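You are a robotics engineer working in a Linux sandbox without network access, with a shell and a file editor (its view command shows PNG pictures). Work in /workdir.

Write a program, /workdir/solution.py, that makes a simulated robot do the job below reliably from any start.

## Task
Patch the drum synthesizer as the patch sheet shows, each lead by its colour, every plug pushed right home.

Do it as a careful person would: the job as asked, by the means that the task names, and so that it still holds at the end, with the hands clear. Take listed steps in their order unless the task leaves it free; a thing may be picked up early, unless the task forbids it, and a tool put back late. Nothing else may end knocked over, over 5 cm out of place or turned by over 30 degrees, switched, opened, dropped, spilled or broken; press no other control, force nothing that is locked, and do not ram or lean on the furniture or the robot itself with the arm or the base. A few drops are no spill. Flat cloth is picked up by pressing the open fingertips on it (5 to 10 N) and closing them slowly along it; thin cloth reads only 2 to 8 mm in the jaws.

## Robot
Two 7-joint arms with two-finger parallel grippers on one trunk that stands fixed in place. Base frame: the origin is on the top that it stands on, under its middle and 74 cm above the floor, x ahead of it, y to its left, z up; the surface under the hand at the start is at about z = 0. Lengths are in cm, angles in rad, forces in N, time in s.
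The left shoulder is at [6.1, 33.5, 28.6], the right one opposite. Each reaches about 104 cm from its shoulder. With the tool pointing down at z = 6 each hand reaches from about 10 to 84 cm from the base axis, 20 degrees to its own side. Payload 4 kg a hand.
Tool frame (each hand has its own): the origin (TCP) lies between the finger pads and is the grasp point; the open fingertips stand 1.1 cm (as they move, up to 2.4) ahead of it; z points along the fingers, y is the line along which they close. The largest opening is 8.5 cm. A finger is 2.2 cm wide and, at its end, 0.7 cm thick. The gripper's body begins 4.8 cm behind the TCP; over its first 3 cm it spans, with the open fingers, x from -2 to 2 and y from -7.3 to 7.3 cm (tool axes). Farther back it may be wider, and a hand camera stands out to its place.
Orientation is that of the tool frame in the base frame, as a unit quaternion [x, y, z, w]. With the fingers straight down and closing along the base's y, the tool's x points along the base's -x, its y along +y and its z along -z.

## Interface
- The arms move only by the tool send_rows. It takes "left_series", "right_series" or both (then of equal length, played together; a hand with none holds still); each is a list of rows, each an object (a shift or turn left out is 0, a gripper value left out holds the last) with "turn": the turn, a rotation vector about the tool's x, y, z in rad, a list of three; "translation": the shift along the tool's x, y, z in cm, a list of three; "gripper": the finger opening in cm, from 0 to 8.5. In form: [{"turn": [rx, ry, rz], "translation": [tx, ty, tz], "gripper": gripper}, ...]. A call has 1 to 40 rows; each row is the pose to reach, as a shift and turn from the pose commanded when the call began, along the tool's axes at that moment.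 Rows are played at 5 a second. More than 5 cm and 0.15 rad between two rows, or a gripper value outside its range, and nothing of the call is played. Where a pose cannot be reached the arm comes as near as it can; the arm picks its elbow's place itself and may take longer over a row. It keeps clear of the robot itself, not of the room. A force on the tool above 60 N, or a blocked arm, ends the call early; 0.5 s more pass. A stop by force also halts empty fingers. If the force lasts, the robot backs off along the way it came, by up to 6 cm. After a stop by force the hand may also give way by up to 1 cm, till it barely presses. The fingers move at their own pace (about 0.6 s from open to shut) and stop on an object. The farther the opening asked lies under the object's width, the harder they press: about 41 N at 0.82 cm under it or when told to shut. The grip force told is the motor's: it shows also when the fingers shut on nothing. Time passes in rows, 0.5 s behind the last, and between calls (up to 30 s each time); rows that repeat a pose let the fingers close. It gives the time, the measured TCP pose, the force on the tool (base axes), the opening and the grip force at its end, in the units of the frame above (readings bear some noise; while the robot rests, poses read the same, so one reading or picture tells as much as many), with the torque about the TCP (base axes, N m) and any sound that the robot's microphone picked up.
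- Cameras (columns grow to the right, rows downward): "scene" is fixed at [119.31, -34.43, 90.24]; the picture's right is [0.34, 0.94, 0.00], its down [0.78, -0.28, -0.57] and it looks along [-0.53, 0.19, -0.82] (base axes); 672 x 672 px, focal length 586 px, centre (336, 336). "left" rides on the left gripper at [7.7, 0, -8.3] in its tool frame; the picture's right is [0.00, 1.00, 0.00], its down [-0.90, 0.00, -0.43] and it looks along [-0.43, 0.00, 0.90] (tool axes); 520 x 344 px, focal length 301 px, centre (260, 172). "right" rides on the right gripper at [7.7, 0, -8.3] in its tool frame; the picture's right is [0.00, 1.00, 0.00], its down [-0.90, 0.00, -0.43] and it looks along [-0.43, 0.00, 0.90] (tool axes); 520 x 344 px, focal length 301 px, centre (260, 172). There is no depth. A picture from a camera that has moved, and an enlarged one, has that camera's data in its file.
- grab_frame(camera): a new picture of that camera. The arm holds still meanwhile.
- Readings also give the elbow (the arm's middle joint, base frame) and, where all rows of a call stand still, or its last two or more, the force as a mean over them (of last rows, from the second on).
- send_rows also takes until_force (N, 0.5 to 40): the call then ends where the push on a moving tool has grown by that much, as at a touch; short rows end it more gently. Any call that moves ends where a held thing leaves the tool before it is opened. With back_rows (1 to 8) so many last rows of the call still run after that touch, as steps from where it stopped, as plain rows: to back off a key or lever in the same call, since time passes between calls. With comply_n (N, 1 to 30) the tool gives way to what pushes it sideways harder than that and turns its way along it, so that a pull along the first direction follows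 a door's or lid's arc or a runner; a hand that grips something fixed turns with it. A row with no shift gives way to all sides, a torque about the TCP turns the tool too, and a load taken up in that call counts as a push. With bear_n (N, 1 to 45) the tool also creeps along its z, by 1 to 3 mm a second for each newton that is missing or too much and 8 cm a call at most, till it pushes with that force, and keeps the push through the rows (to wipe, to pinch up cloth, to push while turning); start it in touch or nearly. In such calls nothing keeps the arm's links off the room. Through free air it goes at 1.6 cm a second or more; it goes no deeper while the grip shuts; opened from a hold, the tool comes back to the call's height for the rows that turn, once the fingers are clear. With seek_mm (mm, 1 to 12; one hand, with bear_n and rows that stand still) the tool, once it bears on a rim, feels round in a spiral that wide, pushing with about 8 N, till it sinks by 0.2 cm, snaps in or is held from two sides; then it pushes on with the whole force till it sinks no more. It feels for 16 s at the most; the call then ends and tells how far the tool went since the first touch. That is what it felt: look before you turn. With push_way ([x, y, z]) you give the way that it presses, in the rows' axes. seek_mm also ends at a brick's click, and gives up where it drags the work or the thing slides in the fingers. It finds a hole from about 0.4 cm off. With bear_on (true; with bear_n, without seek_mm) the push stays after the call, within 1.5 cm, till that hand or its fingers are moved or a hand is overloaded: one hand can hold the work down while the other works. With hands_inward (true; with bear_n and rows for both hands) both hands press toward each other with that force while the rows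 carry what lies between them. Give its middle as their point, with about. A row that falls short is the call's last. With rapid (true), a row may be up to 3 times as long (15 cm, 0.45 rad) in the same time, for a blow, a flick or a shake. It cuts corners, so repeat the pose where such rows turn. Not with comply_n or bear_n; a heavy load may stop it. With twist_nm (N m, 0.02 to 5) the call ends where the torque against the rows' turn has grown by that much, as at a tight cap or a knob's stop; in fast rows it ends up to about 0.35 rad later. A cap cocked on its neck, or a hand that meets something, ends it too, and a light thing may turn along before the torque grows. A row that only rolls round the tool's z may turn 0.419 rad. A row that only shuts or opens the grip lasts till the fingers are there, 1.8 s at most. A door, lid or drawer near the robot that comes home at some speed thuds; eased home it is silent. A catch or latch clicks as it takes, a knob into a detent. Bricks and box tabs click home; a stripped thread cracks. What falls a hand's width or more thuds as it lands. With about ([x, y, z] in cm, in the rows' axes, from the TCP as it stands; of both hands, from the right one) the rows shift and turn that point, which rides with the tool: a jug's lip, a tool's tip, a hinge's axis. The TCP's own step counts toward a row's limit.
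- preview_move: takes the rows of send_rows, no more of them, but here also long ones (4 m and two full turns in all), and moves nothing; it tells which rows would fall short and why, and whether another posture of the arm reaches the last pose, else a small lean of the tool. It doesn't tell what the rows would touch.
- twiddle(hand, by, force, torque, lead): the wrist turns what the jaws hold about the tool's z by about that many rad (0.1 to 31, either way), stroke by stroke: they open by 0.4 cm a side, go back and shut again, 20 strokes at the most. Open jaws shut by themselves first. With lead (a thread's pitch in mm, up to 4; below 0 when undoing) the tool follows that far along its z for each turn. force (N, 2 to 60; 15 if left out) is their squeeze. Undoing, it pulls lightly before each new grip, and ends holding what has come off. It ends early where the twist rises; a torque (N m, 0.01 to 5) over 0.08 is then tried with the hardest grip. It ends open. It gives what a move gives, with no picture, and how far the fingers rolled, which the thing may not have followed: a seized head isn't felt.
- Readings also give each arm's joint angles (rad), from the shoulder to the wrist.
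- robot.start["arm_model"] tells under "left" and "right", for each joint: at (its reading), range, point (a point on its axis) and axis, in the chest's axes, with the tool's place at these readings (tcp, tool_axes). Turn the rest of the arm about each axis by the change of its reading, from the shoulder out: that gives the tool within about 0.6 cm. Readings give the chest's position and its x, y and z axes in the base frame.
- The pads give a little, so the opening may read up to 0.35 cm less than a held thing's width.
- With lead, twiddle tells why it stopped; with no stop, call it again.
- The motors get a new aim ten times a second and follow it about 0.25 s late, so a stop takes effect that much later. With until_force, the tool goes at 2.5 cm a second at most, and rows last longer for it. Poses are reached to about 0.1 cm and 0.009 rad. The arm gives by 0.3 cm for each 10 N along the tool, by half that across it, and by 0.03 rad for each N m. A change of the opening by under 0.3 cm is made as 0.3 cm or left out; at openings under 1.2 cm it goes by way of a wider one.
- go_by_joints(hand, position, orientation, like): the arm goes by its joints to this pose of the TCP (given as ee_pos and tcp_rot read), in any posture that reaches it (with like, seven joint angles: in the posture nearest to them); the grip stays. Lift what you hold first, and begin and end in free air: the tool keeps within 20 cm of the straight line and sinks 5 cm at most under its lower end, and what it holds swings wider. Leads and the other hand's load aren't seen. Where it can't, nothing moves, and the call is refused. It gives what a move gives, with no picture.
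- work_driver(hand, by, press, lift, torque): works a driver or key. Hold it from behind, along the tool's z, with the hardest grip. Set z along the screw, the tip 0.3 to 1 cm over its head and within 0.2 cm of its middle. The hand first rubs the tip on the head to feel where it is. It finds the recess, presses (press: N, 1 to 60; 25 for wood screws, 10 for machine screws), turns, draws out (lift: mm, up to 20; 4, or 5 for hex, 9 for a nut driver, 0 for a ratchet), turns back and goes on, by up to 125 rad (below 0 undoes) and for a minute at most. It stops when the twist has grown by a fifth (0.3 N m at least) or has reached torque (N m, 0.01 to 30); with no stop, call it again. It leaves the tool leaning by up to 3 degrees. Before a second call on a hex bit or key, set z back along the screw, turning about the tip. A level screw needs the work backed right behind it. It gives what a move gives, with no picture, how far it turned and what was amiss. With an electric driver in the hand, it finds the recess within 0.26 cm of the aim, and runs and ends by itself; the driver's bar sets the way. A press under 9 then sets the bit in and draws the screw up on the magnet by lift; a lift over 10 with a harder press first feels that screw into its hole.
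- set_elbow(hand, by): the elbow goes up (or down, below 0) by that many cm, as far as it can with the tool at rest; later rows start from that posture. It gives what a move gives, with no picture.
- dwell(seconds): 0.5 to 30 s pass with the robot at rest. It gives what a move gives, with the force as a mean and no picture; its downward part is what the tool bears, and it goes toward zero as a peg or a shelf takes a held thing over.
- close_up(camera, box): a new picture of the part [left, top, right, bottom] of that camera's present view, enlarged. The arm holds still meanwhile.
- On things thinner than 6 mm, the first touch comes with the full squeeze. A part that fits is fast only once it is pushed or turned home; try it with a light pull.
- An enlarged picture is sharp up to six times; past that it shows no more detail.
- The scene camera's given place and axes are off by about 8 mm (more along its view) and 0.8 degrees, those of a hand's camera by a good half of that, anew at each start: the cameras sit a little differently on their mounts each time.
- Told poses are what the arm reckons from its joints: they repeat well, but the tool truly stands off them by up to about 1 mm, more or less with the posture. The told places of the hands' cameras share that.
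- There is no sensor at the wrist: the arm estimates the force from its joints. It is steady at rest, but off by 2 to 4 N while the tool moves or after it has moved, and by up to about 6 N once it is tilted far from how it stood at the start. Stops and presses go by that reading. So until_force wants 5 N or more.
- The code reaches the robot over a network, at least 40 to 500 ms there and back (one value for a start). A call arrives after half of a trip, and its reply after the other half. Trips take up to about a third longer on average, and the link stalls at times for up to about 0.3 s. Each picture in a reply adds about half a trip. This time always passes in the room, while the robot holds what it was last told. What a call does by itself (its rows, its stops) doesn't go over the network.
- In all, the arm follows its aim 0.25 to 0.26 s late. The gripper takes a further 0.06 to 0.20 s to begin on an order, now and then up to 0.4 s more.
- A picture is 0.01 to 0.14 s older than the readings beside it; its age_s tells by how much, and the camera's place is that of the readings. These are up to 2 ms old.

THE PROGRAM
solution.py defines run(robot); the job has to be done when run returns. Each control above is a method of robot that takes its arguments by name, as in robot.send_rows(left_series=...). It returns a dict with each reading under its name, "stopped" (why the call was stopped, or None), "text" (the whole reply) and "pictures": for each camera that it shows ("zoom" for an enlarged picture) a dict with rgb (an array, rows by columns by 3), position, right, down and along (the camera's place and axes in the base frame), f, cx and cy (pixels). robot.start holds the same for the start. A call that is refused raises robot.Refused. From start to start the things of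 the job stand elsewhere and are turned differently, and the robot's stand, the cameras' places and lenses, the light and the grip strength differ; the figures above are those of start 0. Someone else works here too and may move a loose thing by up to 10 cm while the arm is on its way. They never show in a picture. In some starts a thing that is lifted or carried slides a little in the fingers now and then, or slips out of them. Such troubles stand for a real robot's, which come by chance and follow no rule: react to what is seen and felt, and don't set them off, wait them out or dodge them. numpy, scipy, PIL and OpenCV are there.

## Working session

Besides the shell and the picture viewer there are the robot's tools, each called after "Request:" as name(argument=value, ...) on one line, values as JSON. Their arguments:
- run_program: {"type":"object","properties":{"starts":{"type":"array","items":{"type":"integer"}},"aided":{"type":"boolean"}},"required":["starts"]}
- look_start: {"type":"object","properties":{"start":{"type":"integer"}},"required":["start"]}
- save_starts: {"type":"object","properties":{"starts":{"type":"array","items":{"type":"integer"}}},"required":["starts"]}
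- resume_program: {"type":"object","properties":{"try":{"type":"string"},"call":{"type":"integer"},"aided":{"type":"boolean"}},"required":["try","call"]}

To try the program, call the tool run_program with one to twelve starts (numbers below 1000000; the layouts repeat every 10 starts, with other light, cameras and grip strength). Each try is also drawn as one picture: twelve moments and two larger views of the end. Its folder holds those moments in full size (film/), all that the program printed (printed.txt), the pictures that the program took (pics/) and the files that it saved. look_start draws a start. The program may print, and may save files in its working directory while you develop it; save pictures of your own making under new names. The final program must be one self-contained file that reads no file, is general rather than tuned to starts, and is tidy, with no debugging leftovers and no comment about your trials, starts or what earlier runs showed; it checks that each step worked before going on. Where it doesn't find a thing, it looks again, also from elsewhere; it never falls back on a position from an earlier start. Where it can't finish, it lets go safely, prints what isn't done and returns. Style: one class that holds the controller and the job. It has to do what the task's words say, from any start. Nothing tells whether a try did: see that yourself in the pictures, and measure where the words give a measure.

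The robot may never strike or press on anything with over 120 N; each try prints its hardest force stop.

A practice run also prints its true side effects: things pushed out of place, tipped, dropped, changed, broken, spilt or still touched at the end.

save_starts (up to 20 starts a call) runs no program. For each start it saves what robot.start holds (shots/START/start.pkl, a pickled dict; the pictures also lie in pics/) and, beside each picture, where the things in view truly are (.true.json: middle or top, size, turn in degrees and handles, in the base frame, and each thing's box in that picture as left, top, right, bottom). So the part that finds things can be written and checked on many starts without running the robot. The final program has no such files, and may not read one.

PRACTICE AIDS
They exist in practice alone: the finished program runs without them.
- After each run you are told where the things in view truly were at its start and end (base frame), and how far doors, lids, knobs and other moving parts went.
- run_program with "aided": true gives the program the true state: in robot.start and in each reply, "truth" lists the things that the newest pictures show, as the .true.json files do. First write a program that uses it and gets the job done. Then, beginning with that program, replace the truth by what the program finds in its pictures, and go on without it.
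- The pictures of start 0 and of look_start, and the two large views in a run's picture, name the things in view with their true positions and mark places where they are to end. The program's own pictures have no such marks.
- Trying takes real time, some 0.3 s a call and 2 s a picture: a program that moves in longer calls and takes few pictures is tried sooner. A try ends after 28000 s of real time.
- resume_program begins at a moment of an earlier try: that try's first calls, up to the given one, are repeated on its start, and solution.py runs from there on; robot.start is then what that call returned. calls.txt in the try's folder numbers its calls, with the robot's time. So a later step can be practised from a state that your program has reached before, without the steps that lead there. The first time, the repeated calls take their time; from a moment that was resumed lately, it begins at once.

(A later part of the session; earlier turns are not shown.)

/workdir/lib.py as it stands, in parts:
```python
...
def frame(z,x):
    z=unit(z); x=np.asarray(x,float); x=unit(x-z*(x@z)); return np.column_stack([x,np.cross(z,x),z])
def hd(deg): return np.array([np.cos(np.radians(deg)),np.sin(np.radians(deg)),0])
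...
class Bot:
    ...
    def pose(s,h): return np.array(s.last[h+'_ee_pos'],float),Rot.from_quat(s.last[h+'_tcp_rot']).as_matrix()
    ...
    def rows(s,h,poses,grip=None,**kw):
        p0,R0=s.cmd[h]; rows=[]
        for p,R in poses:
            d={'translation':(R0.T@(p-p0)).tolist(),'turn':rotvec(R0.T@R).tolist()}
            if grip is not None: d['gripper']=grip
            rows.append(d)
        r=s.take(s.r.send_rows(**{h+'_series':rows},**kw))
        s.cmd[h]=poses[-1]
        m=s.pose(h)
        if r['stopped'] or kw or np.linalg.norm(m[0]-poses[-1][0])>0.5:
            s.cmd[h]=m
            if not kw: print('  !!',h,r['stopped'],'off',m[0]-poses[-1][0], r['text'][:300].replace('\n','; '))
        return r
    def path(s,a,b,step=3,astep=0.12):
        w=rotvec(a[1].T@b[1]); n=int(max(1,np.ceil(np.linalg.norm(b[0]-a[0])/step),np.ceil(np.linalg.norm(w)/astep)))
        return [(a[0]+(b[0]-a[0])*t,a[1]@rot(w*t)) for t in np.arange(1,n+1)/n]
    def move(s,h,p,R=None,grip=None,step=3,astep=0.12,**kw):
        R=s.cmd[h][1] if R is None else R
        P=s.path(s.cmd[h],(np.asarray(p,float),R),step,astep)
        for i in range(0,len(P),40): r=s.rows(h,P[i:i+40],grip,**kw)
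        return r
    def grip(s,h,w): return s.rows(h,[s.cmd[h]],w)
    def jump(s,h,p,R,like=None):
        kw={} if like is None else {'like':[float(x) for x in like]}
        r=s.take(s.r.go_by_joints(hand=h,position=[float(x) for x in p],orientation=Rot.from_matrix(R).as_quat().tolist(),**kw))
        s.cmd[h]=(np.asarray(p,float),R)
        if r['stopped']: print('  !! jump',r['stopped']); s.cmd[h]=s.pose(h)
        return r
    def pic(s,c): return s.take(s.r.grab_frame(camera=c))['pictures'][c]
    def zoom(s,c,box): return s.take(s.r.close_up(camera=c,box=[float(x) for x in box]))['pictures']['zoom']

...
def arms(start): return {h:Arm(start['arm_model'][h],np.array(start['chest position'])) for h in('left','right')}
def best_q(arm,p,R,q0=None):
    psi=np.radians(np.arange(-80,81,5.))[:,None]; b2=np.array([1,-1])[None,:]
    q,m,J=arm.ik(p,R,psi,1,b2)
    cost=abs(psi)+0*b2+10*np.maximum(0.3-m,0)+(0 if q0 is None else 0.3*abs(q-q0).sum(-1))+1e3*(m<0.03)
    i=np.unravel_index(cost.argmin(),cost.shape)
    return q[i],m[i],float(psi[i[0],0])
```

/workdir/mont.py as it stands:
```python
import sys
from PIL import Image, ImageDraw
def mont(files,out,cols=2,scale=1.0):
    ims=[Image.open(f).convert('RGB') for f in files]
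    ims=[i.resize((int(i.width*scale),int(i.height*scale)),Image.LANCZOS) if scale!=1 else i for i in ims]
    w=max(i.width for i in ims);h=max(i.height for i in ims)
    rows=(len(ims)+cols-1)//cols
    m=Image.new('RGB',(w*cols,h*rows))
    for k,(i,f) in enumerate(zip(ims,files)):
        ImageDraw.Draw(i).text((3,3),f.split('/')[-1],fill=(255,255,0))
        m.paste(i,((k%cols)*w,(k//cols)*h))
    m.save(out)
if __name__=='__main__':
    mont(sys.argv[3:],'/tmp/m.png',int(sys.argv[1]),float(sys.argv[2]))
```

```bash
cd /workdir; cat > solution.py <<'E'
import sys,time; sys.path.insert(0,'/workdir')
from lib import *
def run(robot):
    b=Bot(robot); A=arms(robot.start); h='left'
    def go(p,R):
        q,m,_=best_q(A[h],p,R,b.q(h))
        try: b.jump(h,p,R,q)
        except robot.Refused as e: print('refused',e,q,m)
    def plugs(col): return [t for t in b.last['truth'] if col+' jack plug' in t['name']]
    def held(col):
        p,R=b.pose(h); P=plugs(col)
        if not P: return None
        t=min(P,key=lambda t:np.linalg.norm(np.array(t['centre'])-p))
        c=R.T@(np.array(t['centre'])-p); lean=np.degrees(np.arctan2(-R[2,0],-R[2,2]))
        return c,t['tilt']+lean,t
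    def show(tag,col):
        r=b.last; H=held(col)
        print(tag,(r['stopped'] or '')[22:50],r['time_s'],r['left_ee_pos'],'F',r['left_wrist_force'],r['left_gripper_width'],r.get('heard') or '',H and (H[0].round(2),round(H[1]),H[2]['centre'],H[2]['tilt']))
    b.move('right',[35,-25,40.])
    G=np.array([0,0,1.8])
    def jack(row,i): return np.array([67.1-3.83*(i-2),23.4+6.5*row,6.7])
    for col,xy,lean,J in (('green',(30.1,38),0,jack(0,5)),('yellow',(35.9,37.9),12,jack(0,2)),('green',(25.9,38),20,jack(1,7))):
        a=hd(90); R=frame(-Z,a); go(np.array([*xy,16.]),R); b.pic(h); b.grip(h,2.8)
        t=min(plugs(col),key=lambda t:np.hypot(*(np.array(t['centre'][:2])-xy))); print('==',t['centre'],t['yaw'],t['tilt'])
        a=hd(t['yaw']-90); R=frame(-Z,a); g=np.array(t['centre'])-0.9*a; g[2]=1.77; p=g-R@G
        b.move(h,p+Z,R); b.move(h,p,step=0.5); b.grip(h,0); show('shut',col)
        b.move(h,p+7*Z); show('up',col); b.zoom(h,[160,120,360,344])
        l=np.radians(lean); R=frame(np.sin(l)*hd(90)-np.cos(l)*Z,hd(90))
        E=np.array([54,34.6,6.7])
        def at(ze): return E-R@np.array([-1.45,0,ze])
        b.move(h,at(4)+3*Z,R); b.move(h,at(2.8),R)
        for ze in (2.0,1.3,0.7,0.2,-0.2,-0.6):
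            b.move(h,at(ze),step=0.3,until_force=25); show('ze %.1f'%ze,col)
            if b.last['stopped']: break
        b.move(h,b.cmd[h][0]+0.5*hd(90)); b.move(h,b.cmd[h][0]+9*Z); show('off',col); b.zoom(h,[160,120,360,344])
        c,be,_=held(col); be=np.radians(be); R2=frame(np.sin(be)*hd(-90)-np.cos(be)*Z,hd(90))
        tip=c+3.8*np.array([np.sin(be),0,np.cos(be)])
        b.move(h,J+7*Z-R2@tip,R2); b.pic(h); show('over',col)
        c,be,_=held(col); be=np.radians(be); R2=frame(np.sin(be)*hd(-90)-np.cos(be)*Z,hd(90))
        tip=c+3.8*np.array([np.sin(be),0,np.cos(be)])
        b.move(h,J+0.7*Z-R2@tip,R2); b.zoom(h,[200,150,320,300]); show('hover',col)
        b.move(h,J-1*Z-R2@tip,step=0.3,until_force=8); show('in',col)
        b.move(h,J-4*Z-R2@tip,step=0.3,until_force=30); show('home',col)
        b.grip(h,2.4); b.move(h,b.cmd[h][0]+10*Z); b.pic(h); show('left',col)
E
```

```text
(no output)
```

Request:
run_program(starts=[1], aided=true)

```text
start 1: the program crashed; ended at 10 s after 4 calls; force stops 0; side effects: none; picture: runs/010_start1/film.png
truly, at the start (base frame, cm): red jack lead middle [84.6, 5.4, 0.4]; red jack plug middle [86.9, 20.2, 0.7], turned 179.0 degrees; red jack plug middle [82.7, 20.2, 0.7], turned 179.0 degrees; blue jack lead middle [17.9, 23.2, 1.4]; blue jack plug middle [20.1, 38.0, 1.8], turned 180.0 degrees; blue jack plug middle [15.9, 38.0, 1.8], turned 180.0 degrees; yellow jack lead middle [37.9, 23.0, 1.4]; yellow jack plug middle [40.1, 37.9, 1.8], turned 180.0 degrees; yellow jack plug middle [35.9, 37.9, 1.8], turned 180.0 degrees; white jack lead middle [96.4, -5.0, 0.3]; white jack plug middle [100.9, 9.3, 0.7], turned 171.0 degrees; white jack plug middle [96.8, 10.0, 0.7], turned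 171.0 degrees; orange jack lead middle [89.7, 13.9, 0.3]; orange jack plug middle [98.7, 24.9, 0.7], turned 153.0 degrees; orange jack plug middle [96.0, 28.3, 0.7], turned 149.0 degrees; green jack lead middle [27.9, 23.1, 1.4]
truly, at the end (base frame, cm): red jack lead middle [84.6, 5.4, 0.4]; red jack plug middle [86.9, 20.2, 0.7], turned 179.0 degrees; red jack plug middle [82.7, 20.2, 0.7], turned 179.0 degrees; blue jack lead middle [17.9, 23.2, 1.4]; blue jack plug middle [20.1, 38.0, 1.8], turned 180.0 degrees; blue jack plug middle [15.9, 38.0, 1.8], turned 180.0 degrees; yellow jack lead middle [37.9, 23.0, 1.4]; yellow jack plug middle [40.1, 37.9, 1.8], turned 180.0 degrees; yellow jack plug middle [35.9, 37.9, 1.8], turned 180.0 degrees; white jack lead middle [96.4, -5.0, 0.3]; white jack plug middle [100.9, 9.3, 0.7], turned 171.0 degrees; white jack plug middle [96.8, 10.0, 0.7], turned 171.0 degrees; orange jack lead middle [89.7, 13.9, 0.3]; orange jack plug middle [98.7, 24.9, 0.7], turned 153.0 degrees; orange jack plug middle [96.0, 28.3, 0.7], turned 149.0 degrees; green jack lead middle [27.9, 23.1, 1.4]
Traceback (most recent call last):
  File "solution.py", line 24, in run
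    t=min(plugs(col),key=lambda t:np.hypot(*(np.array(t['centre'][:2])-xy))); print('==',t['centre'],t['yaw'],t['tilt'])
ValueError: min() iterable argument is empty
```

```bash
cd /workdir; cat runs/010_start1/calls.txt | cut -c1-200; ls runs/010_start1/pics; python3 mont.py 2 1 runs/010_start1/pics/00[1-9]*.png runs/010_start1/film/$(ls runs/010_start1/film | tail -1)
```

```text
1 2.8 s send_rows
2 7.2 s go_by_joints
3 7.6 s grab_frame
4 9.6 s send_rows
000_left.json
000_left.png
000_right.json
000_right.png
000_scene.json
000_scene.png
004_left.json
004_left.png
```

View /tmp/m.png

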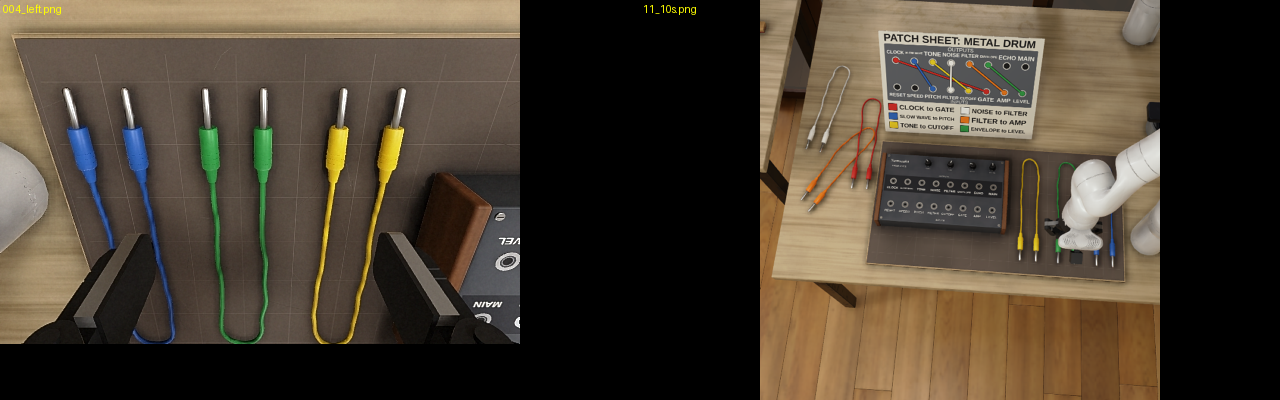

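```bash
cd /workdir; python3 - <<'E'
s=open('solution.py').read()
s=s.replace("""    def plugs(col): return [t for t in b.last['truth'] if col+' jack plug' in t['name']]""","""    def plugs(col):
        f=lambda r:[t for t in r['truth'] if col+' jack plug' in t['name']]
        P=f(b.last)
        if len(P)<2: P=P+f(robot.grab_frame(camera=h))
        return P""")
open('solution.py','w').write(s)
E
```

```text
(no output)
```

Request:
run_program(starts=[1], aided=true)

```text
start 1: the program crashed; ended at 10 s after 5 calls; force stops 0; side effects: none; picture: runs/011_start1/film.png
truly, at the start (base frame, cm): red jack lead middle [84.6, 5.4, 0.4]; red jack plug middle [86.9, 20.2, 0.7], turned 179.0 degrees; red jack plug middle [82.7, 20.2, 0.7], turned 179.0 degrees; blue jack lead middle [17.9, 23.2, 1.4]; blue jack plug middle [20.1, 38.0, 1.8], turned 180.0 degrees; blue jack plug middle [15.9, 38.0, 1.8], turned 180.0 degrees; yellow jack lead middle [37.9, 23.0, 1.4]; yellow jack plug middle [40.1, 37.9, 1.8], turned 180.0 degrees; yellow jack plug middle [35.9, 37.9, 1.8], turned 180.0 degrees; white jack lead middle [96.4, -5.0, 0.3]; white jack plug middle [100.9, 9.3, 0.7], turned 171.0 degrees; white jack plug middle [96.8, 10.0, 0.7], turned 171.0 degrees; orange jack lead middle [89.7, 13.9, 0.3]; orange jack plug middle [98.7, 24.9, 0.7], turned 153.0 degrees; orange jack plug middle [96.0, 28.3, 0.7], turned 149.0 degrees; green jack lead middle [27.9, 23.1, 1.4]
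truly, at the end (base frame, cm): red jack lead middle [84.6, 5.4, 0.4]; red jack plug middle [86.9, 20.2, 0.7], turned 179.0 degrees; red jack plug middle [82.7, 20.2, 0.7], turned 179.0 degrees; blue jack lead middle [17.9, 23.2, 1.4]; blue jack plug middle [20.1, 38.0, 1.8], turned 180.0 degrees; blue jack plug middle [15.9, 38.0, 1.8], turned 180.0 degrees; yellow jack lead middle [37.9, 23.0, 1.4]; yellow jack plug middle [40.1, 37.9, 1.8], turned 180.0 degrees; yellow jack plug middle [35.9, 37.9, 1.8], turned 180.0 degrees; white jack lead middle [96.4, -5.0, 0.3]; white jack plug middle [100.9, 9.3, 0.7], turned 171.0 degrees; white jack plug middle [96.8, 10.0, 0.7], turned 171.0 degrees; orange jack lead middle [89.7, 13.9, 0.3]; orange jack plug middle [98.7, 24.9, 0.7], turned 153.0 degrees; orange jack plug middle [96.0, 28.3, 0.7], turned 149.0 degrees; green jack lead middle [27.9, 23.1, 1.4]
Traceback (most recent call last):
  File "solution.py", line 28, in run
    t=min(plugs(col),key=lambda t:np.hypot(*(np.array(t['centre'][:2])-xy))); print('==',t['centre'],t['yaw'],t['tilt'])
ValueError: min() iterable argument is empty
```

```bash
cd /workdir; python3 - <<'E'
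s=open('solution.py').read()
s=s.replace("""        f=lambda r:[t for t in r['truth'] if col+' jack plug' in t['name']]
        P=f(b.last)
        if len(P)<2: P=P+f(robot.grab_frame(camera=h))
        return P""","""        return [t for t in b.last['truth'] if col+' jack plug' in t['name']]""")
s=s.replace("(('green',(30.1,38),0,jack(0,5)),('yellow',(35.9,37.9),12,jack(0,2)),('green',(25.9,38),20,jack(1,7)))","(('yellow',(40.1,38),0,jack(0,2)),('yellow',(35.9,37.9),12,jack(1,4)),('blue',(20.1,38),20,jack(1,2)))")
open('solution.py','w').write(s)
E
```

```text
(no output)
```

Request:
run_program(starts=[1], aided=true)

```text
start 1: the program crashed; ended at 140 s after 82 calls; force stops 1, the hardest at 83 N; side effects: ps board is still touched; picture: runs/012_start1/film.png
truly, at the start (base frame, cm): red jack lead middle [84.6, 5.4, 0.4]; red jack plug middle [86.9, 20.2, 0.7], turned 179.0 degrees; red jack plug middle [82.7, 20.2, 0.7], turned 179.0 degrees; blue jack lead middle [17.9, 23.2, 1.4]; blue jack plug middle [20.1, 38.0, 1.8], turned 180.0 degrees; blue jack plug middle [15.9, 38.0, 1.8], turned 180.0 degrees; yellow jack lead middle [37.9, 23.0, 1.4]; yellow jack plug middle [40.1, 37.9, 1.8], turned 180.0 degrees; yellow jack plug middle [35.9, 37.9, 1.8], turned 180.0 degrees; white jack lead middle [96.4, -5.0, 0.3]; white jack plug middle [100.9, 9.3, 0.7], turned 171.0 degrees; white jack plug middle [96.8, 10.0, 0.7], turned 171.0 degrees; orange jack lead middle [89.7, 13.9, 0.3]; orange jack plug middle [98.7, 24.9, 0.7], turned 153.0 degrees; orange jack plug middle [96.0, 28.3, 0.7], turned 149.0 degrees; green jack lead middle [27.9, 23.1, 1.4]
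truly, at the end (base frame, cm): red jack lead middle [84.6, 5.4, 0.4]; red jack plug middle [86.9, 20.2, 0.7], turned 179.0 degrees; red jack plug middle [82.7, 20.2, 0.7], turned 179.0 degrees; blue jack lead middle [17.9, 23.2, 1.4]; blue jack plug middle [20.1, 38.0, 1.8], turned 180.0 degrees; blue jack plug middle [15.9, 38.1, 1.8], turned 180.0 degrees; yellow jack lead middle [58.2, 19.9, 15.2]; yellow jack plug middle [67.1, 23.4, 7.5], turned 180.0 degrees; yellow jack plug middle [59.5, 29.9, 7.5], turned 180.0 degrees; white jack lead middle [96.4, -5.0, 0.3]; white jack plug middle [100.9, 9.3, 0.7], turned 171.0 degrees; white jack plug middle [96.8, 10.0, 0.7], turned 171.0 degrees; orange jack lead middle [89.7, 13.9, 0.3]; orange jack plug middle [98.7, 24.9, 0.7], turned 153.0 degrees; orange jack plug middle [96.0, 28.3, 0.7], turned 149.0 degrees; green jack lead middle [27.9, 23.1, 1.4]
0, [20.1, 38.0, 1.8], 90)
ze -0.2  122.2 [53.97, 36.09, 7.01] F [0.1, -0.4, 0.7] 0.0  (array([  0.12, -33.87,   5.52]), 70, [20.1, 38.0, 1.8], 90)
ze -0.6  123.5 [54.08, 36.11, 6.67] F [-0.3, -0.8, 1.6] 0.0  (array([  0.22, -33.98,   5.19]), 70, [20.1, 38.0, 1.8], 90)
off  126.3 [54.05, 36.68, 15.75] F [-0.4, 2.2, -0.1] 0.0  (array([ -3.54, -33.93,  13.61]), 70, [20.1, 38.0, 1.8], 90)
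  !! left None off [-25.919  -4.096  -1.781] time_s: 130.2; left_ee_pos: [75.11, 39.81, 17.0]; left_tcp_rot: [0.697, 0.694, -0.127, 0.128]; left_wrist_force: [1.0, -1.2, 0.5]; left_ft_torque: [0.27, -0.02, -0.29]; left_gripper_width: 0.0; left_gripper_force: 27.2; left_joint angles: [-0.271, 1.332, -1.002, 0.07, 0.621, 1.834, -1.442]; left_elbow: [45.
over  130.2 [75.11, 39.81, 17.0] F [1.0, -1.2, 0.5] 0.0  (array([  3.46, -55.04,  14.82]), 111, [20.1, 38.0, 1.8], 90)
  !! left stopped in row 19 (left hand): the force on the tool passed its limit at 83 N (the readings are from after the stop); the commanded pose is now the measured one off [23.445  0.021  9.741] time_s: 136.8; left_ee_pos: [35.51, 40.03, 5.81]; left_tcp_rot: [0.715, -0.032, 0.442, 0.541]; left_wrist_force: [-3.6, -2.6, -1.9]; left_ft_torque: [0.04, 0.17, 0.29]; left_gripper_width: 0.08; left_gripper_force: 0.4; left_joint angles: [-2.15, 2.154, -1.278, 1.99, 0.675, 1.005, 0.71]; left_elbow: [-14.29
hover t hand): the force on the to 136.8 [35.51, 40.03, 5.81] F [-3.6, -2.6, -1.9] 0.08  (array([-12.91,   5.92,  -7.48]), 2, [20.1, 38.0, 1.8], 90)
Traceback (most recent call last):
  File "solution.py", line 43, in run
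    b.move(h,J-1*Z-R2@tip,step=0.3,until_force=8); show('in',col)
    ~~~~~~^^^^^^^^^^^^^^^^^^^^^^^^^^^^^^^^^^^^^^^
  File "/workdir/lib.py", line 57, in move
    for i in range(0,len(P),40): r=s.rows(h,P[i:i+40],grip,**kw)
                                   ~~~~~~^^^^^^^^^^^^^^^^^^^^^^^
  File "/workdir/lib.py", line 44, in rows
    r=s.take(s.r.send_rows(**{h+'_series':rows},**kw))
             ~~~~~~~~~~~~~^^^^^^^^^^^^^^^^^^^^^^^^^^^
Refused: row 1 steps farther than a row can; nothing moved
```

```bash
cd /workdir; head -34 runs/012_start1/printed.txt | cut -c1-220 | sed 's/array//g; s/  */ /g'; ls runs/012_start1/pics | grep png | tr '\n' ' '; python3 mont.py 3 1 $(ls runs/012_start1/pics/0*.png | sed -n 4,15p)
```

```text
== [40.1, 37.9, 1.8] 180.0 90
shut 14.7 [40.1, 37.01, 3.57] F [0.2, 1.3, 1.6] 1.32 (([ 0.88, -0.1 , 1.77]), 90, [40.0, 37.9, 1.8], 90)
up 16.4 [40.07, 37.06, 10.58] F [-0.2, 0.6, -0.9] 1.32 (([ 0.84, -0.07, 1.68]), 94, [40.0, 37.9, 8.9], 94)
ze 2.0 22.3 [54.07, 36.09, 9.16] F [-0.3, 1.3, 10.2] 1.32 (([ 0.82, -0.07, 1.66]), 93, [54.0, 36.9, 7.5], 93)
ze 1.3 24.0 [54.08, 36.17, 8.55] F [-0.5, 2.7, 18.9] 1.32 (([ 0.84, -0.09, 1.64]), 80, [54.0, 37.0, 6.9], 80)
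ze 0.7 25.8 [54.11, 36.07, 7.37] F [1.7, 3.0, 17.8] 1.32 (([ 0.84, -0.02, 1.46]), 55, [54.1, 36.9, 5.9], 55)
ze 0.2 27.1 [53.93, 36.33, 6.35] F [1.9, 6.8, 8.9] 1.32 (([ 0.87, -0.03, 1.45]), 48, [53.9, 37.2, 4.9], 48)
ze -0.2 28.5 [53.92, 36.32, 6.36] F [1.8, 10.7, 6.5] 1.32 (([ 0.88, -0.02, 1.46]), 49, [53.9, 37.2, 4.9], 49)
ze -0.6 29.8 [53.95, 36.16, 6.18] F [-0.7, 11.0, 7.7] 1.32 (([ 0.94, -0.05, 1.38]), 45, [53.9, 37.1, 4.8], 45)
 !! left None off [ 0.01 -0.58 -0.09] time_s: 30.9; left_ee_pos: [53.96, 36.08, 6.09]; left_tcp_rot: [0.706, 0.708, 0.001, 0.001]; left_wrist_force: [0.8, 3.5, 5.9]; left_ft_torque: [-0.08, 0.22, -0.06]; left_gripper_wi
off 32.6 [53.86, 35.87, 14.87] F [-0.3, -0.9, -2.7] 1.32 (([ 0.93, -0.06, 1.47]), 43, [53.8, 36.8, 13.4], 43)
over 35.7 [67.11, 23.43, 18.91] F [-0.6, -1.6, 0.0] 1.32 (([ 1. , -0. , 1.41]), 43, [67.1, 23.2, 17.2], 0)
hover 38.0 [66.97, 23.38, 12.6] F [-0.1, -2.3, -0.8] 1.32 (([ 1.02, -0.07, 1.51]), 45, [66.9, 23.1, 10.8], 2)
in 40.8 [67.09, 23.53, 11.21] F [-0.3, 1.4, 5.0] 1.32 (([1.06, 0. , 1.48]), 45, [67.1, 23.3, 9.4], 2)
home 44.0 [67.12, 23.62, 9.24] F [-4.7, 3.7, 19.4] 1.32 snap (([ 1.03, -0.03, 1.42]), 44, [67.1, 23.4, 7.5], 1)
 !! left None off [-0.1 -0.18 -1.4 ] time_s: 47.5; left_ee_pos: [67.02, 23.44, 17.84]; left_tcp_rot: [0.658, 0.659, -0.26, 0.256]; left_wrist_force: [-1.6, -1.4, -2.1]; left_ft_torque: [0.55, -0.01, -0.13]; left_grippe
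left 47.5 [67.02, 23.44, 17.84] F [-1.6, -1.4, -2.1] 2.36 (([6.99, 0.14, 7.61]), 44, [67.1, 23.4, 7.5], 1)
== [36.7, 36.8, 1.9] -144.0 81
shut 59.5 [37.21, 36.11, 3.59] F [0.4, 1.5, 1.3] 1.44 (([ 0.91, -0.08, 1.69]), 82, [36.6, 36.8, 1.9], 82)
up 61.1 [37.21, 36.09, 10.59] F [0.4, 2.0, -1.3] 1.44 (([ 0.93, -0.08, 1.69]), 82, [36.6, 36.8, 8.9], 82)
ze 2.0 67.0 [54.01, 35.61, 9.06] F [-0.8, -1.9, 3.4] 1.4 (([ 0.87, -0.11, 1.67]), 81, [53.9, 36.8, 7.6], 93)
ze 1.3 68.6 [54.18, 35.69, 8.71] F [0.1, -2.2, 10.0] 1.36 (([ 0.88, -0.09, 1.72]), 74, [54.1, 36.9, 7.2], 86)
ze 0.7 70.3 [54.25, 35.75, 8.08] F [0.5, -2.6, 18.0] 1.32 (([ 0.95, -0.07, 1.6 ]), 62, [54.2, 37.0, 6.7], 73)
ze 0.2 72.2 [53.8, 36.27, 6.89] F [1.0, 2.9, 11.4] 1.32 (([ 0.95, -0.01, 1.51]), 50, [53.8, 37.5, 5.6], 62)
ze -0.2 73.5 [53.84, 36.22, 6.73] F [-1.4, 3.8, 10.1] 1.32 (([ 0.98, -0.14, 1.56]), 47, [53.7, 37.5, 5.4], 59)
ze -0.6 74.8 [53.91, 36.19, 6.41] F [-2.6, 3.6, 10.3] 1.32 (([ 0.92, -0.11, 1.53]), 43, [53.8, 37.4, 5.1], 55)
 !! left None off [ 0.05 -0.29 -0.52] time_s: 77.7; left_ee_pos: [53.96, 36.4, 14.89]; left_tcp_rot: [0.703, 0.703, 0.074, -0.074]; left_wrist_force: [1.4, -0.4, -0.6]; left_ft_torque: [0.1, 0.17, 0.13]; left_gripper_wi
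off 77.7 [53.96, 36.4, 14.89] F [1.4, -0.4, -0.6] 1.32 (([ 1. , -0.06, 1.53]), 41, [53.9, 37.7, 13.6], 53)
over 81.0 [59.47, 30.05, 19.33] F [0.3, -1.4, -1.4] 1.32 (([ 0.94, -0.07, 1.47]), 42, [59.4, 29.8, 17.6], 1)
hover 83.4 [59.45, 30.09, 12.86] F [0.0, -2.6, 1.0] 1.32 (([ 0.96, -0.05, 1.5 ]), 42, [59.4, 29.8, 11.1], 0)
in 86.2 [59.53, 30.14, 11.29] F [3.1, -0.8, 2.1] 1.32 (([ 0.95, -0.04, 1.42]), 42, [59.5, 29.9, 9.6], 0)
home 89.4 [59.57, 30.14, 9.22] F [-2.2, -0.3, 19.5] 1.32 snap (([ 0.98, -0.07, 1.43]), 43, [59.5, 29.9, 7.5], 1)
 !! left None off [-0.1 -0.04 -1.03] time_s: 92.9; left_ee_pos: [59.47, 30.1, 18.19]; left_tcp_rot: [0.661, 0.661, -0.251, 0.252]; left_wrist_force: [0.9, 0.4, -0.8]; left_ft_torque: [0.06, 0.23, -0.5]; left_gripper_wi
left 92.9 [59.47, 30.1, 18.19] F [0.9, 0.4, -0.8] 2.36 (([6.96, 0.02, 8.12]), 43, [59.5, 29.9, 7.5], 1)
000_left.png 000_right.png 000_scene.png 004_left.png 011_zoom.png 025_zoom.png 027_left.png 030_zoom.png 036_left.png 039_left.png 046_zoom.png 060_zoom.png 062_left.png 065_zoom.png 071_left.png 074_left.png 081_zoom.png 095_zoom.png 097_left.png 100_zoom.png 
```

View /tmp/m.png

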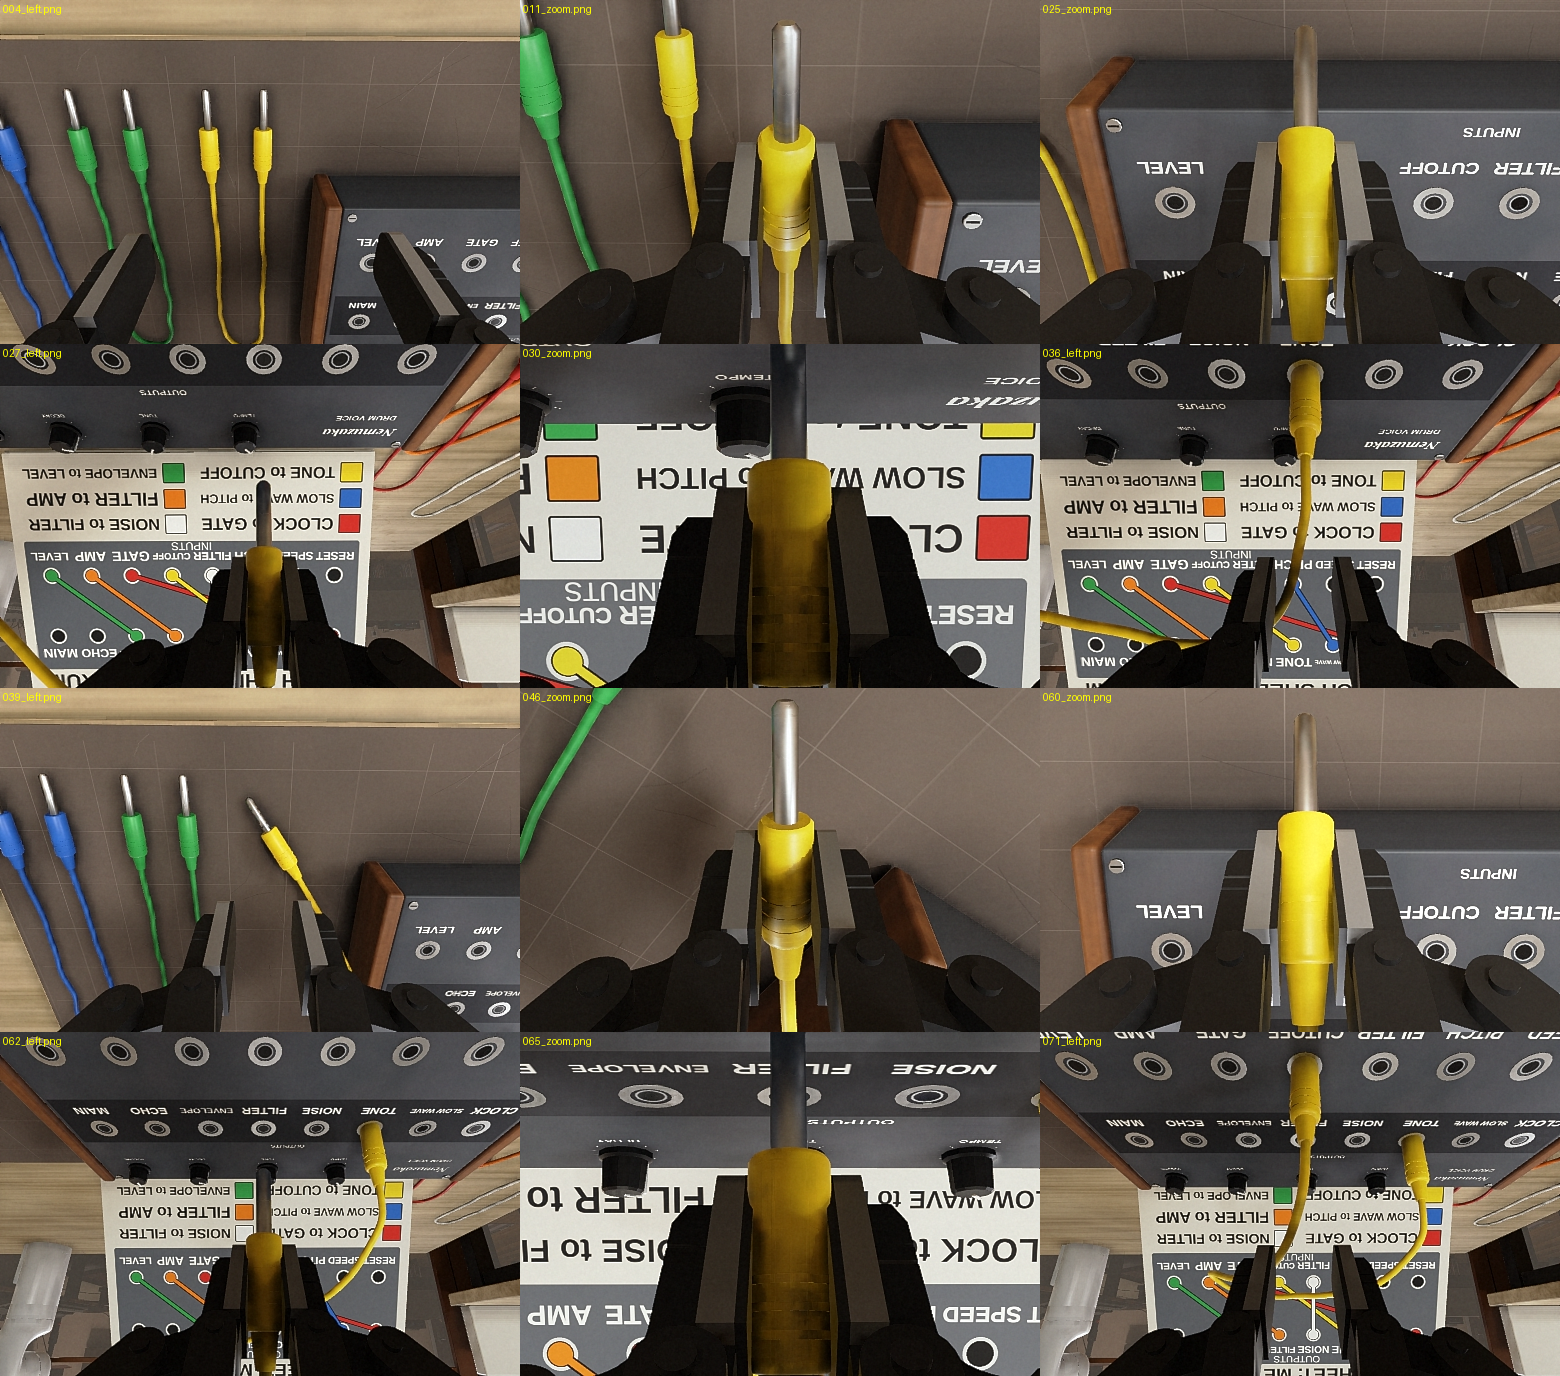

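```bash
cd /workdir; sed -n 35,42p runs/012_start1/printed.txt | cut -c1-330 | sed 's/array//g; s/  */ /g'; ls runs/012_start1/film; python3 mont.py 3 0.8 $(ls runs/012_start1/film/*.png | sed -n '4,6p;9,11p')
```

```text
== [20.1, 38.0, 1.8] 180.0 90
 !! left None off [ 0. 0.89 11.36] time_s: 103.5; left_ee_pos: [20.1, 37.99, 15.93]; left_tcp_rot: [0.707, 0.707, 0.0, 0.0]; left_wrist_force: [1.5, 1.7, 0.0]; left_ft_torque: [-0.18, 0.2, -0.12]; left_gripper_width: 2.76; left_gripper_force: 0.1; left_joint angles: [-2.288, 0.255, -2.082, 2.532, 0.325, 0.763, -1.616]; left_
 !! left None off [ 0.15 0.91 12. ] time_s: 105.1; left_ee_pos: [20.25, 38.01, 15.57]; left_tcp_rot: [0.707, 0.707, -0.003, -0.002]; left_wrist_force: [-0.4, -1.1, -0.6]; left_ft_torque: [0.12, -0.04, -0.11]; left_gripper_width: 2.76; left_gripper_force: 0.1; left_joint angles: [-1.878, 0.456, -1.923, 2.529, 0.565, 0.871, -2.
shut 106.5 [20.26, 38.0, 15.57] F [-0.3, -1.1, -0.6] 0.0 (([ 0.02, -0.06, 13.77]), 90, [20.1, 38.0, 1.8], 90)
 !! left None off [0.23 0.92 4.9 ] time_s: 107.7; left_ee_pos: [20.33, 38.02, 15.47]; left_tcp_rot: [0.707, 0.707, -0.003, -0.002]; left_wrist_force: [-0.3, -1.1, -1.1]; left_ft_torque: [0.11, -0.01, -0.09]; left_gripper_width: 0.0; left_gripper_force: 26.8; left_joint angles: [-1.868, 0.449, -1.909, 2.531, 0.567, 0.86, -2.042]
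up 107.7 [20.33, 38.02, 15.47] F [-0.3, -1.1, -1.1] 0.0 (([-0. , -0.13, 13.67]), 90, [20.1, 38.0, 1.8], 90)
ze 2.0 115.6 [53.98, 35.22, 8.98] F [-1.5, -0.7, 1.1] 0.0 (([ 0.26, -33.89, 7.67]), 70, [20.1, 38.0, 1.8], 90)
ze 1.3 117.9 [54.02, 35.56, 8.48] F [-1.3, -0.4, -1.1] 0.0 (([ 0.12, -33.93, 7.08]), 70, [20.1, 38.0, 1.8], 90)
00_0s.png
01_13s.png
02_26s.png
03_36s.png
04_52s.png
05_64s.png
06_70s.png
07_82s.png
08_100s.png
09_113s.png
10_126s.png
11_140s.png
```

View /tmp/m.png

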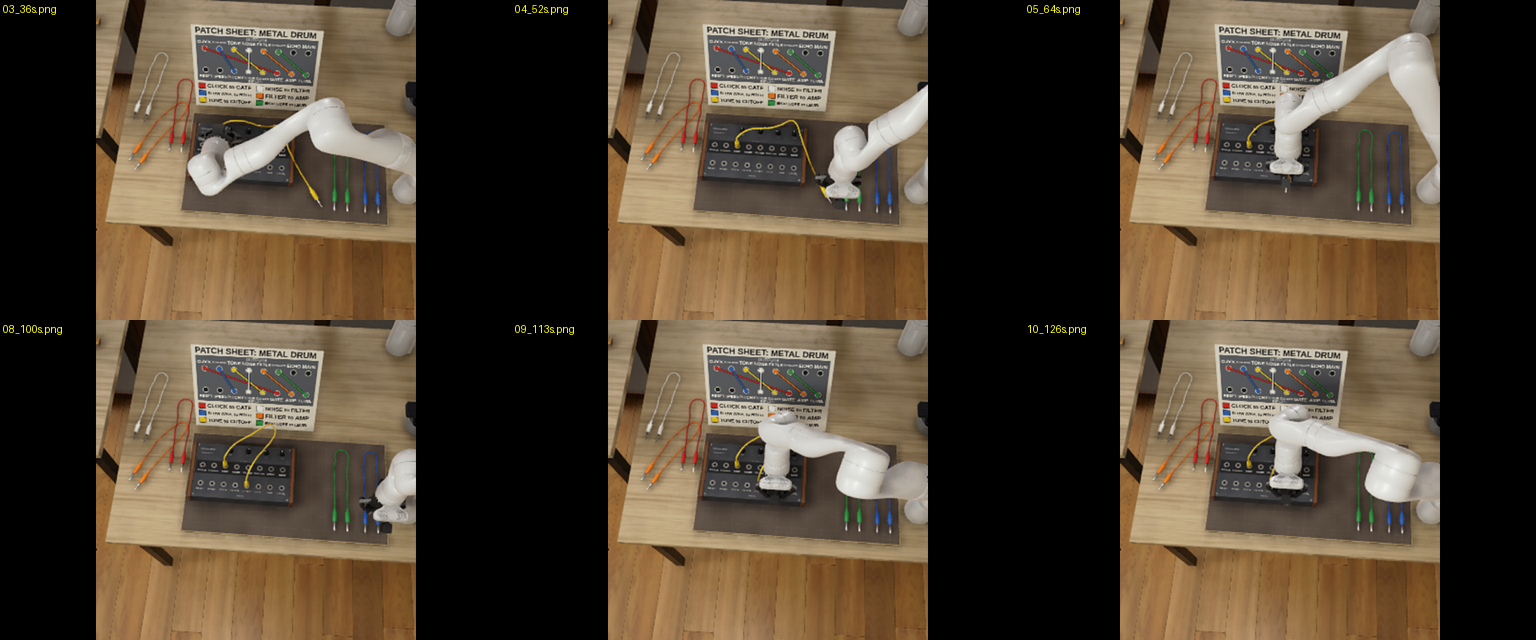

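```bash
cd /workdir
python3 - <<'E'
s=open('lib.py').read()
s=s.replace("if r['stopped'] or kw or np.linalg","if r['stopped'] or 'bear_n' in kw or np.linalg")
open('lib.py','w').write(s)
E
cat > solution.py <<'E'
import sys,time; sys.path.insert(0,'/workdir')
from lib import *
def run(robot):
    b=Bot(robot); A=arms(robot.start); h='left'
    def go(p,R):
        q,m,_=best_q(A[h],p,R,b.q(h)); t=b.last['time_s']; q0=b.q(h)
        b.jump(h,p,R,q); print('jump %.1f s, dq %.2f'%(b.last['time_s']-t,abs(q-q0).max()))
    def plugs(col): return [t for t in b.last['truth'] if col+' jack plug' in t['name']]
    def held(col):
        p,R=b.pose(h); t=min(plugs(col),key=lambda t:np.linalg.norm(np.array(t['centre'])-p))
        c=R.T@(np.array(t['centre'])-p); lean=np.degrees(np.arctan2(-R[2,0],-R[2,2]))
        sg=np.sign(np.cos(np.radians(t['yaw']-90))*R[0,0]+np.sin(np.radians(t['yaw']-90))*R[1,0]) if t['tilt']<20 else 1
        return c,sg*t['tilt']+lean,t
    def show(tag,col):
        r=b.last; H=held(col)
        print(tag,(r['stopped'] or '')[29:50],r['time_s'],r['left_ee_pos'],'F',r['left_wrist_force'],r['left_gripper_width'],r.get('heard') or '',H[0].round(2),round(H[1]),H[2]['centre'],H[2]['yaw'],H[2]['tilt'])
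    b.move('right',[35,-25,40.])
    R=frame(-Z,hd(90)); go(np.array([56,38,16.]),R); b.grip(h,0); b.move(h,[56,37,7.4])
    b.move(h,[56,35,7.4],step=0.1,until_force=6); show('wall','yellow')
    b.move(h,[56,37,7.4]); b.move(h,[56,37,16]); b.move(h,[56,33,10]); b.move(h,[56,33,8],step=0.1,until_force=6); show('top','yellow'); b.move(h,[56,33,16])
    def jack(row,i): return np.array([67.1-3.83*(i-2),23.4+6.5*row,6.7])
    for col,xy,th,J in (('yellow',(35.9,38),30,jack(0,2)),('yellow',(40.1,37.9),0,jack(1,4))):
        t=min([t for t in plugs(col) if t['centre'][2]<4],key=lambda t:np.hypot(*(np.array(t['centre'][:2])-xy))); print('==',t['centre'],t['yaw'],t['tilt'])
        a=hd(t['yaw']-90); th=np.radians(th); R=frame(np.sin(th)*a-np.cos(th)*Z,a)
        B=np.array([-1.1+0.58/np.sin(th),0,2.4]) if th>0.27 else np.array([1.1,0,2.4-(0.58-2.2*np.sin(th))/np.cos(th)])
        g=np.array(t['centre'])-0.5*a; g[2]=1.77; p=g-R@B
        go(p+12*Z,R); b.grip(h,2.8)
        b.move(h,p+Z,R); b.move(h,p,step=0.5); b.grip(h,0); show('shut',col)
        b.move(h,p+7*Z); show('up',col); b.zoom(h,[160,110,360,344])
        l=np.radians(12); R=frame(np.sin(l)*hd(90)-np.cos(l)*Z,hd(90))
        E=np.array([54,34.6,6.7])
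        def at(ze): return E-R@np.array([-1.3,0,ze])
        b.move(h,at(4)+3*Z,R); b.move(h,at(2.8),R)
        end=B[2]-np.sqrt(3.0**2-(B[0]+1.3)**2)
        for ze in (1.5,0.7,end,end-0.4):
            b.move(h,at(ze),step=0.3,until_force=35); show('ze %.1f'%ze,col)
            if b.last['stopped']: break
        b.move(h,b.cmd[h][0]+0.7*hd(90)); b.move(h,b.cmd[h][0]+9*Z); show('off',col); b.zoom(h,[160,110,360,344])
        for off in ([0.35,0,0],[0,0.35,0],[0,-0.5,0]):
            c,be,_=held(col); be=np.radians(be); R2=frame(np.sin(be)*hd(-90)-np.cos(be)*Z,hd(90)); way=(R2.T@-Z).tolist()
            tip=c+3.8*np.array([np.sin(be),0,np.cos(be)]); tip[1]=0
            b.move(h,J+3*Z-R2@tip,R2)
            b.move(h,J+off+0.5*Z-R2@tip,R2); show('hover %s'%off,col)
            b.move(h,J+off-1*Z-R2@tip,step=0.2,until_force=6); show('in',col)
            b.rows(h,[b.cmd[h]]*2,bear_n=15,seek_mm=7,push_way=way); show('seek',col)
            b.move(h,b.cmd[h][0]-3*Z,step=0.3,until_force=25); show('home',col)
            if off[1]>=0: b.move(h,b.cmd[h][0]+4*Z,step=1); show('out',col)
        b.grip(h,2.4); b.move(h,b.cmd[h][0]+10*Z); b.pic(h); show('left',col)
    R=frame(-Z,hd(90)); go(np.array([50,38,16.]),R); b.grip(h,0); b.move(h,[50,36.2,7.4])
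    b.move(h,[50,33,7.4],step=0.1,until_force=38); show('shove','yellow'); b.move(h,[50,38,7.4]); b.move(h,[50,38,20])
E
```

```text
(no output)
```

Request:
run_program(starts=[1], aided=true)

```text
start 1: the program crashed; ended at 148 s after 66 calls; force stops 2, the hardest at 79 N; side effects: ps yellow a is still touched; picture: runs/013_start1/film.png
truly, at the start (base frame, cm): red jack lead middle [84.6, 5.4, 0.4]; red jack plug middle [86.9, 20.2, 0.7], turned 179.0 degrees; red jack plug middle [82.7, 20.2, 0.7], turned 179.0 degrees; blue jack lead middle [17.9, 23.2, 1.4]; blue jack plug middle [20.1, 38.0, 1.8], turned 180.0 degrees; blue jack plug middle [15.9, 38.0, 1.8], turned 180.0 degrees; yellow jack lead middle [37.9, 23.0, 1.4]; yellow jack plug middle [40.1, 37.9, 1.8], turned 180.0 degrees; yellow jack plug middle [35.9, 37.9, 1.8], turned 180.0 degrees; white jack lead middle [96.4, -5.0, 0.3]; white jack plug middle [100.9, 9.3, 0.7], turned 171.0 degrees; white jack plug middle [96.8, 10.0, 0.7], turned 171.0 degrees; orange jack lead middle [89.7, 13.9, 0.3]; orange jack plug middle [98.7, 24.9, 0.7], turned 153.0 degrees; orange jack plug middle [96.0, 28.3, 0.7], turned 149.0 degrees; green jack lead middle [27.9, 23.1, 1.4]
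truly, at the end (base frame, cm): red jack lead middle [84.6, 5.4, 0.4]; red jack plug middle [86.9, 20.2, 0.7], turned 179.0 degrees; red jack plug middle [82.7, 20.2, 0.7], turned 179.0 degrees; blue jack lead middle [17.9, 23.2, 1.4]; blue jack plug middle [20.1, 38.0, 1.8], turned 180.0 degrees; blue jack plug middle [15.9, 38.1, 1.8], turned 180.0 degrees; yellow jack lead middle [57.7, 21.1, 12.6]; yellow jack plug middle [59.0, 31.0, 10.6], turned 15.0 degrees; yellow jack plug middle [67.1, 23.4, 7.5], turned -180.0 degrees; white jack lead middle [96.4, -5.0, 0.3]; white jack plug middle [100.9, 9.3, 0.7], turned 171.0 degrees; white jack plug middle [96.8, 10.0, 0.7], turned 171.0 degrees; orange jack lead middle [89.7, 13.9, 0.3]; orange jack plug middle [98.7, 24.9, 0.7], turned 153.0 degrees; orange jack plug middle [96.0, 28.3, 0.7], turned 149.0 degrees; green jack lead middle [27.9, 23.1, 1.4]
7.9, 6.0] 178.0 108
ze 0.0  133.4 [53.97, 35.93, 6.95] F [0.7, 2.0, 0.4] 1.32  [ 1.76 -0.07  2.16] 103 [53.9, 38.1, 5.2] 179.0 115
ze -0.4  134.8 [54.04, 35.92, 6.62] F [1.0, 0.8, 0.1] 1.32  [ 1.76 -0.05  2.23] 103 [54.0, 38.1, 4.8] 178.0 115
off  137.7 [53.98, 36.69, 15.65] F [-0.5, -0.4, 0.9] 1.32  [ 1.7  -0.09  2.15] 103 [53.9, 38.8, 13.9] 179.0 115
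  !! left stopped in row 25 (left hand): the force on the tool passed its limit at 79 N (the readings are from after the stop); the commanded pose is now the measured one off [-1.73   2.787  4.595] time_s: 144.9; left_ee_pos: [57.71, 32.72, 8.74]; left_tcp_rot: [0.57, -0.289, 0.565, 0.522]; left_wrist_force: [0.0, -2.2, -0.8]; left_ft_torque: [-0.18, 0.04, -0.24]; left_gripper_width: 1.32; left_gripper_force: 33.7; left_joint angles: [-0.899, 1.543, -0.492, 1.412, 2.14, -1.429, -0.688]; left_elbow: [3
  !! left stopped in row 3 (left hand): the force on the tool passed its limit at 76 N (the readings are from after the stop); the commanded pose is now the measured one off [-1.65   2.767  7.045] time_s: 146.3; left_ee_pos: [58.14, 32.7, 8.69]; left_tcp_rot: [0.546, -0.331, 0.569, 0.518]; left_wrist_force: [-3.3, -0.8, 2.2]; left_ft_torque: [0.85, 0.18, -0.17]; left_gripper_width: 1.32; left_gripper_force: 33.8; left_joint angles: [-0.864, 1.557, -0.492, 1.321, 2.18, -1.487, -0.681]; left_elbow: [32
hover [0.35, 0, 0]  the force on the too 146.3 [58.14, 32.7, 8.69] F [-3.3, -0.8, 2.2] 1.32  [1.65 0.07 2.18] -73 [58.9, 31.0, 10.7] 15.0 28
Traceback (most recent call last):
  File "solution.py", line 44, in run
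    b.move(h,J+off-1*Z-R2@tip,step=0.2,until_force=6); show('in',col)
    ~~~~~~^^^^^^^^^^^^^^^^^^^^^^^^^^^^^^^^^^^^^^^^^^^
  File "/workdir/lib.py", line 57, in move
    for i in range(0,len(P),40): r=s.rows(h,P[i:i+40],grip,**kw)
                                   ~~~~~~^^^^^^^^^^^^^^^^^^^^^^^
  File "/workdir/lib.py", line 44, in rows
    r=s.take(s.r.send_rows(**{h+'_series':rows},**kw))
             ~~~~~~~~~~~~~^^^^^^^^^^^^^^^^^^^^^^^^^^^
Refused: row 1 steps farther than a row can; nothing moved
```

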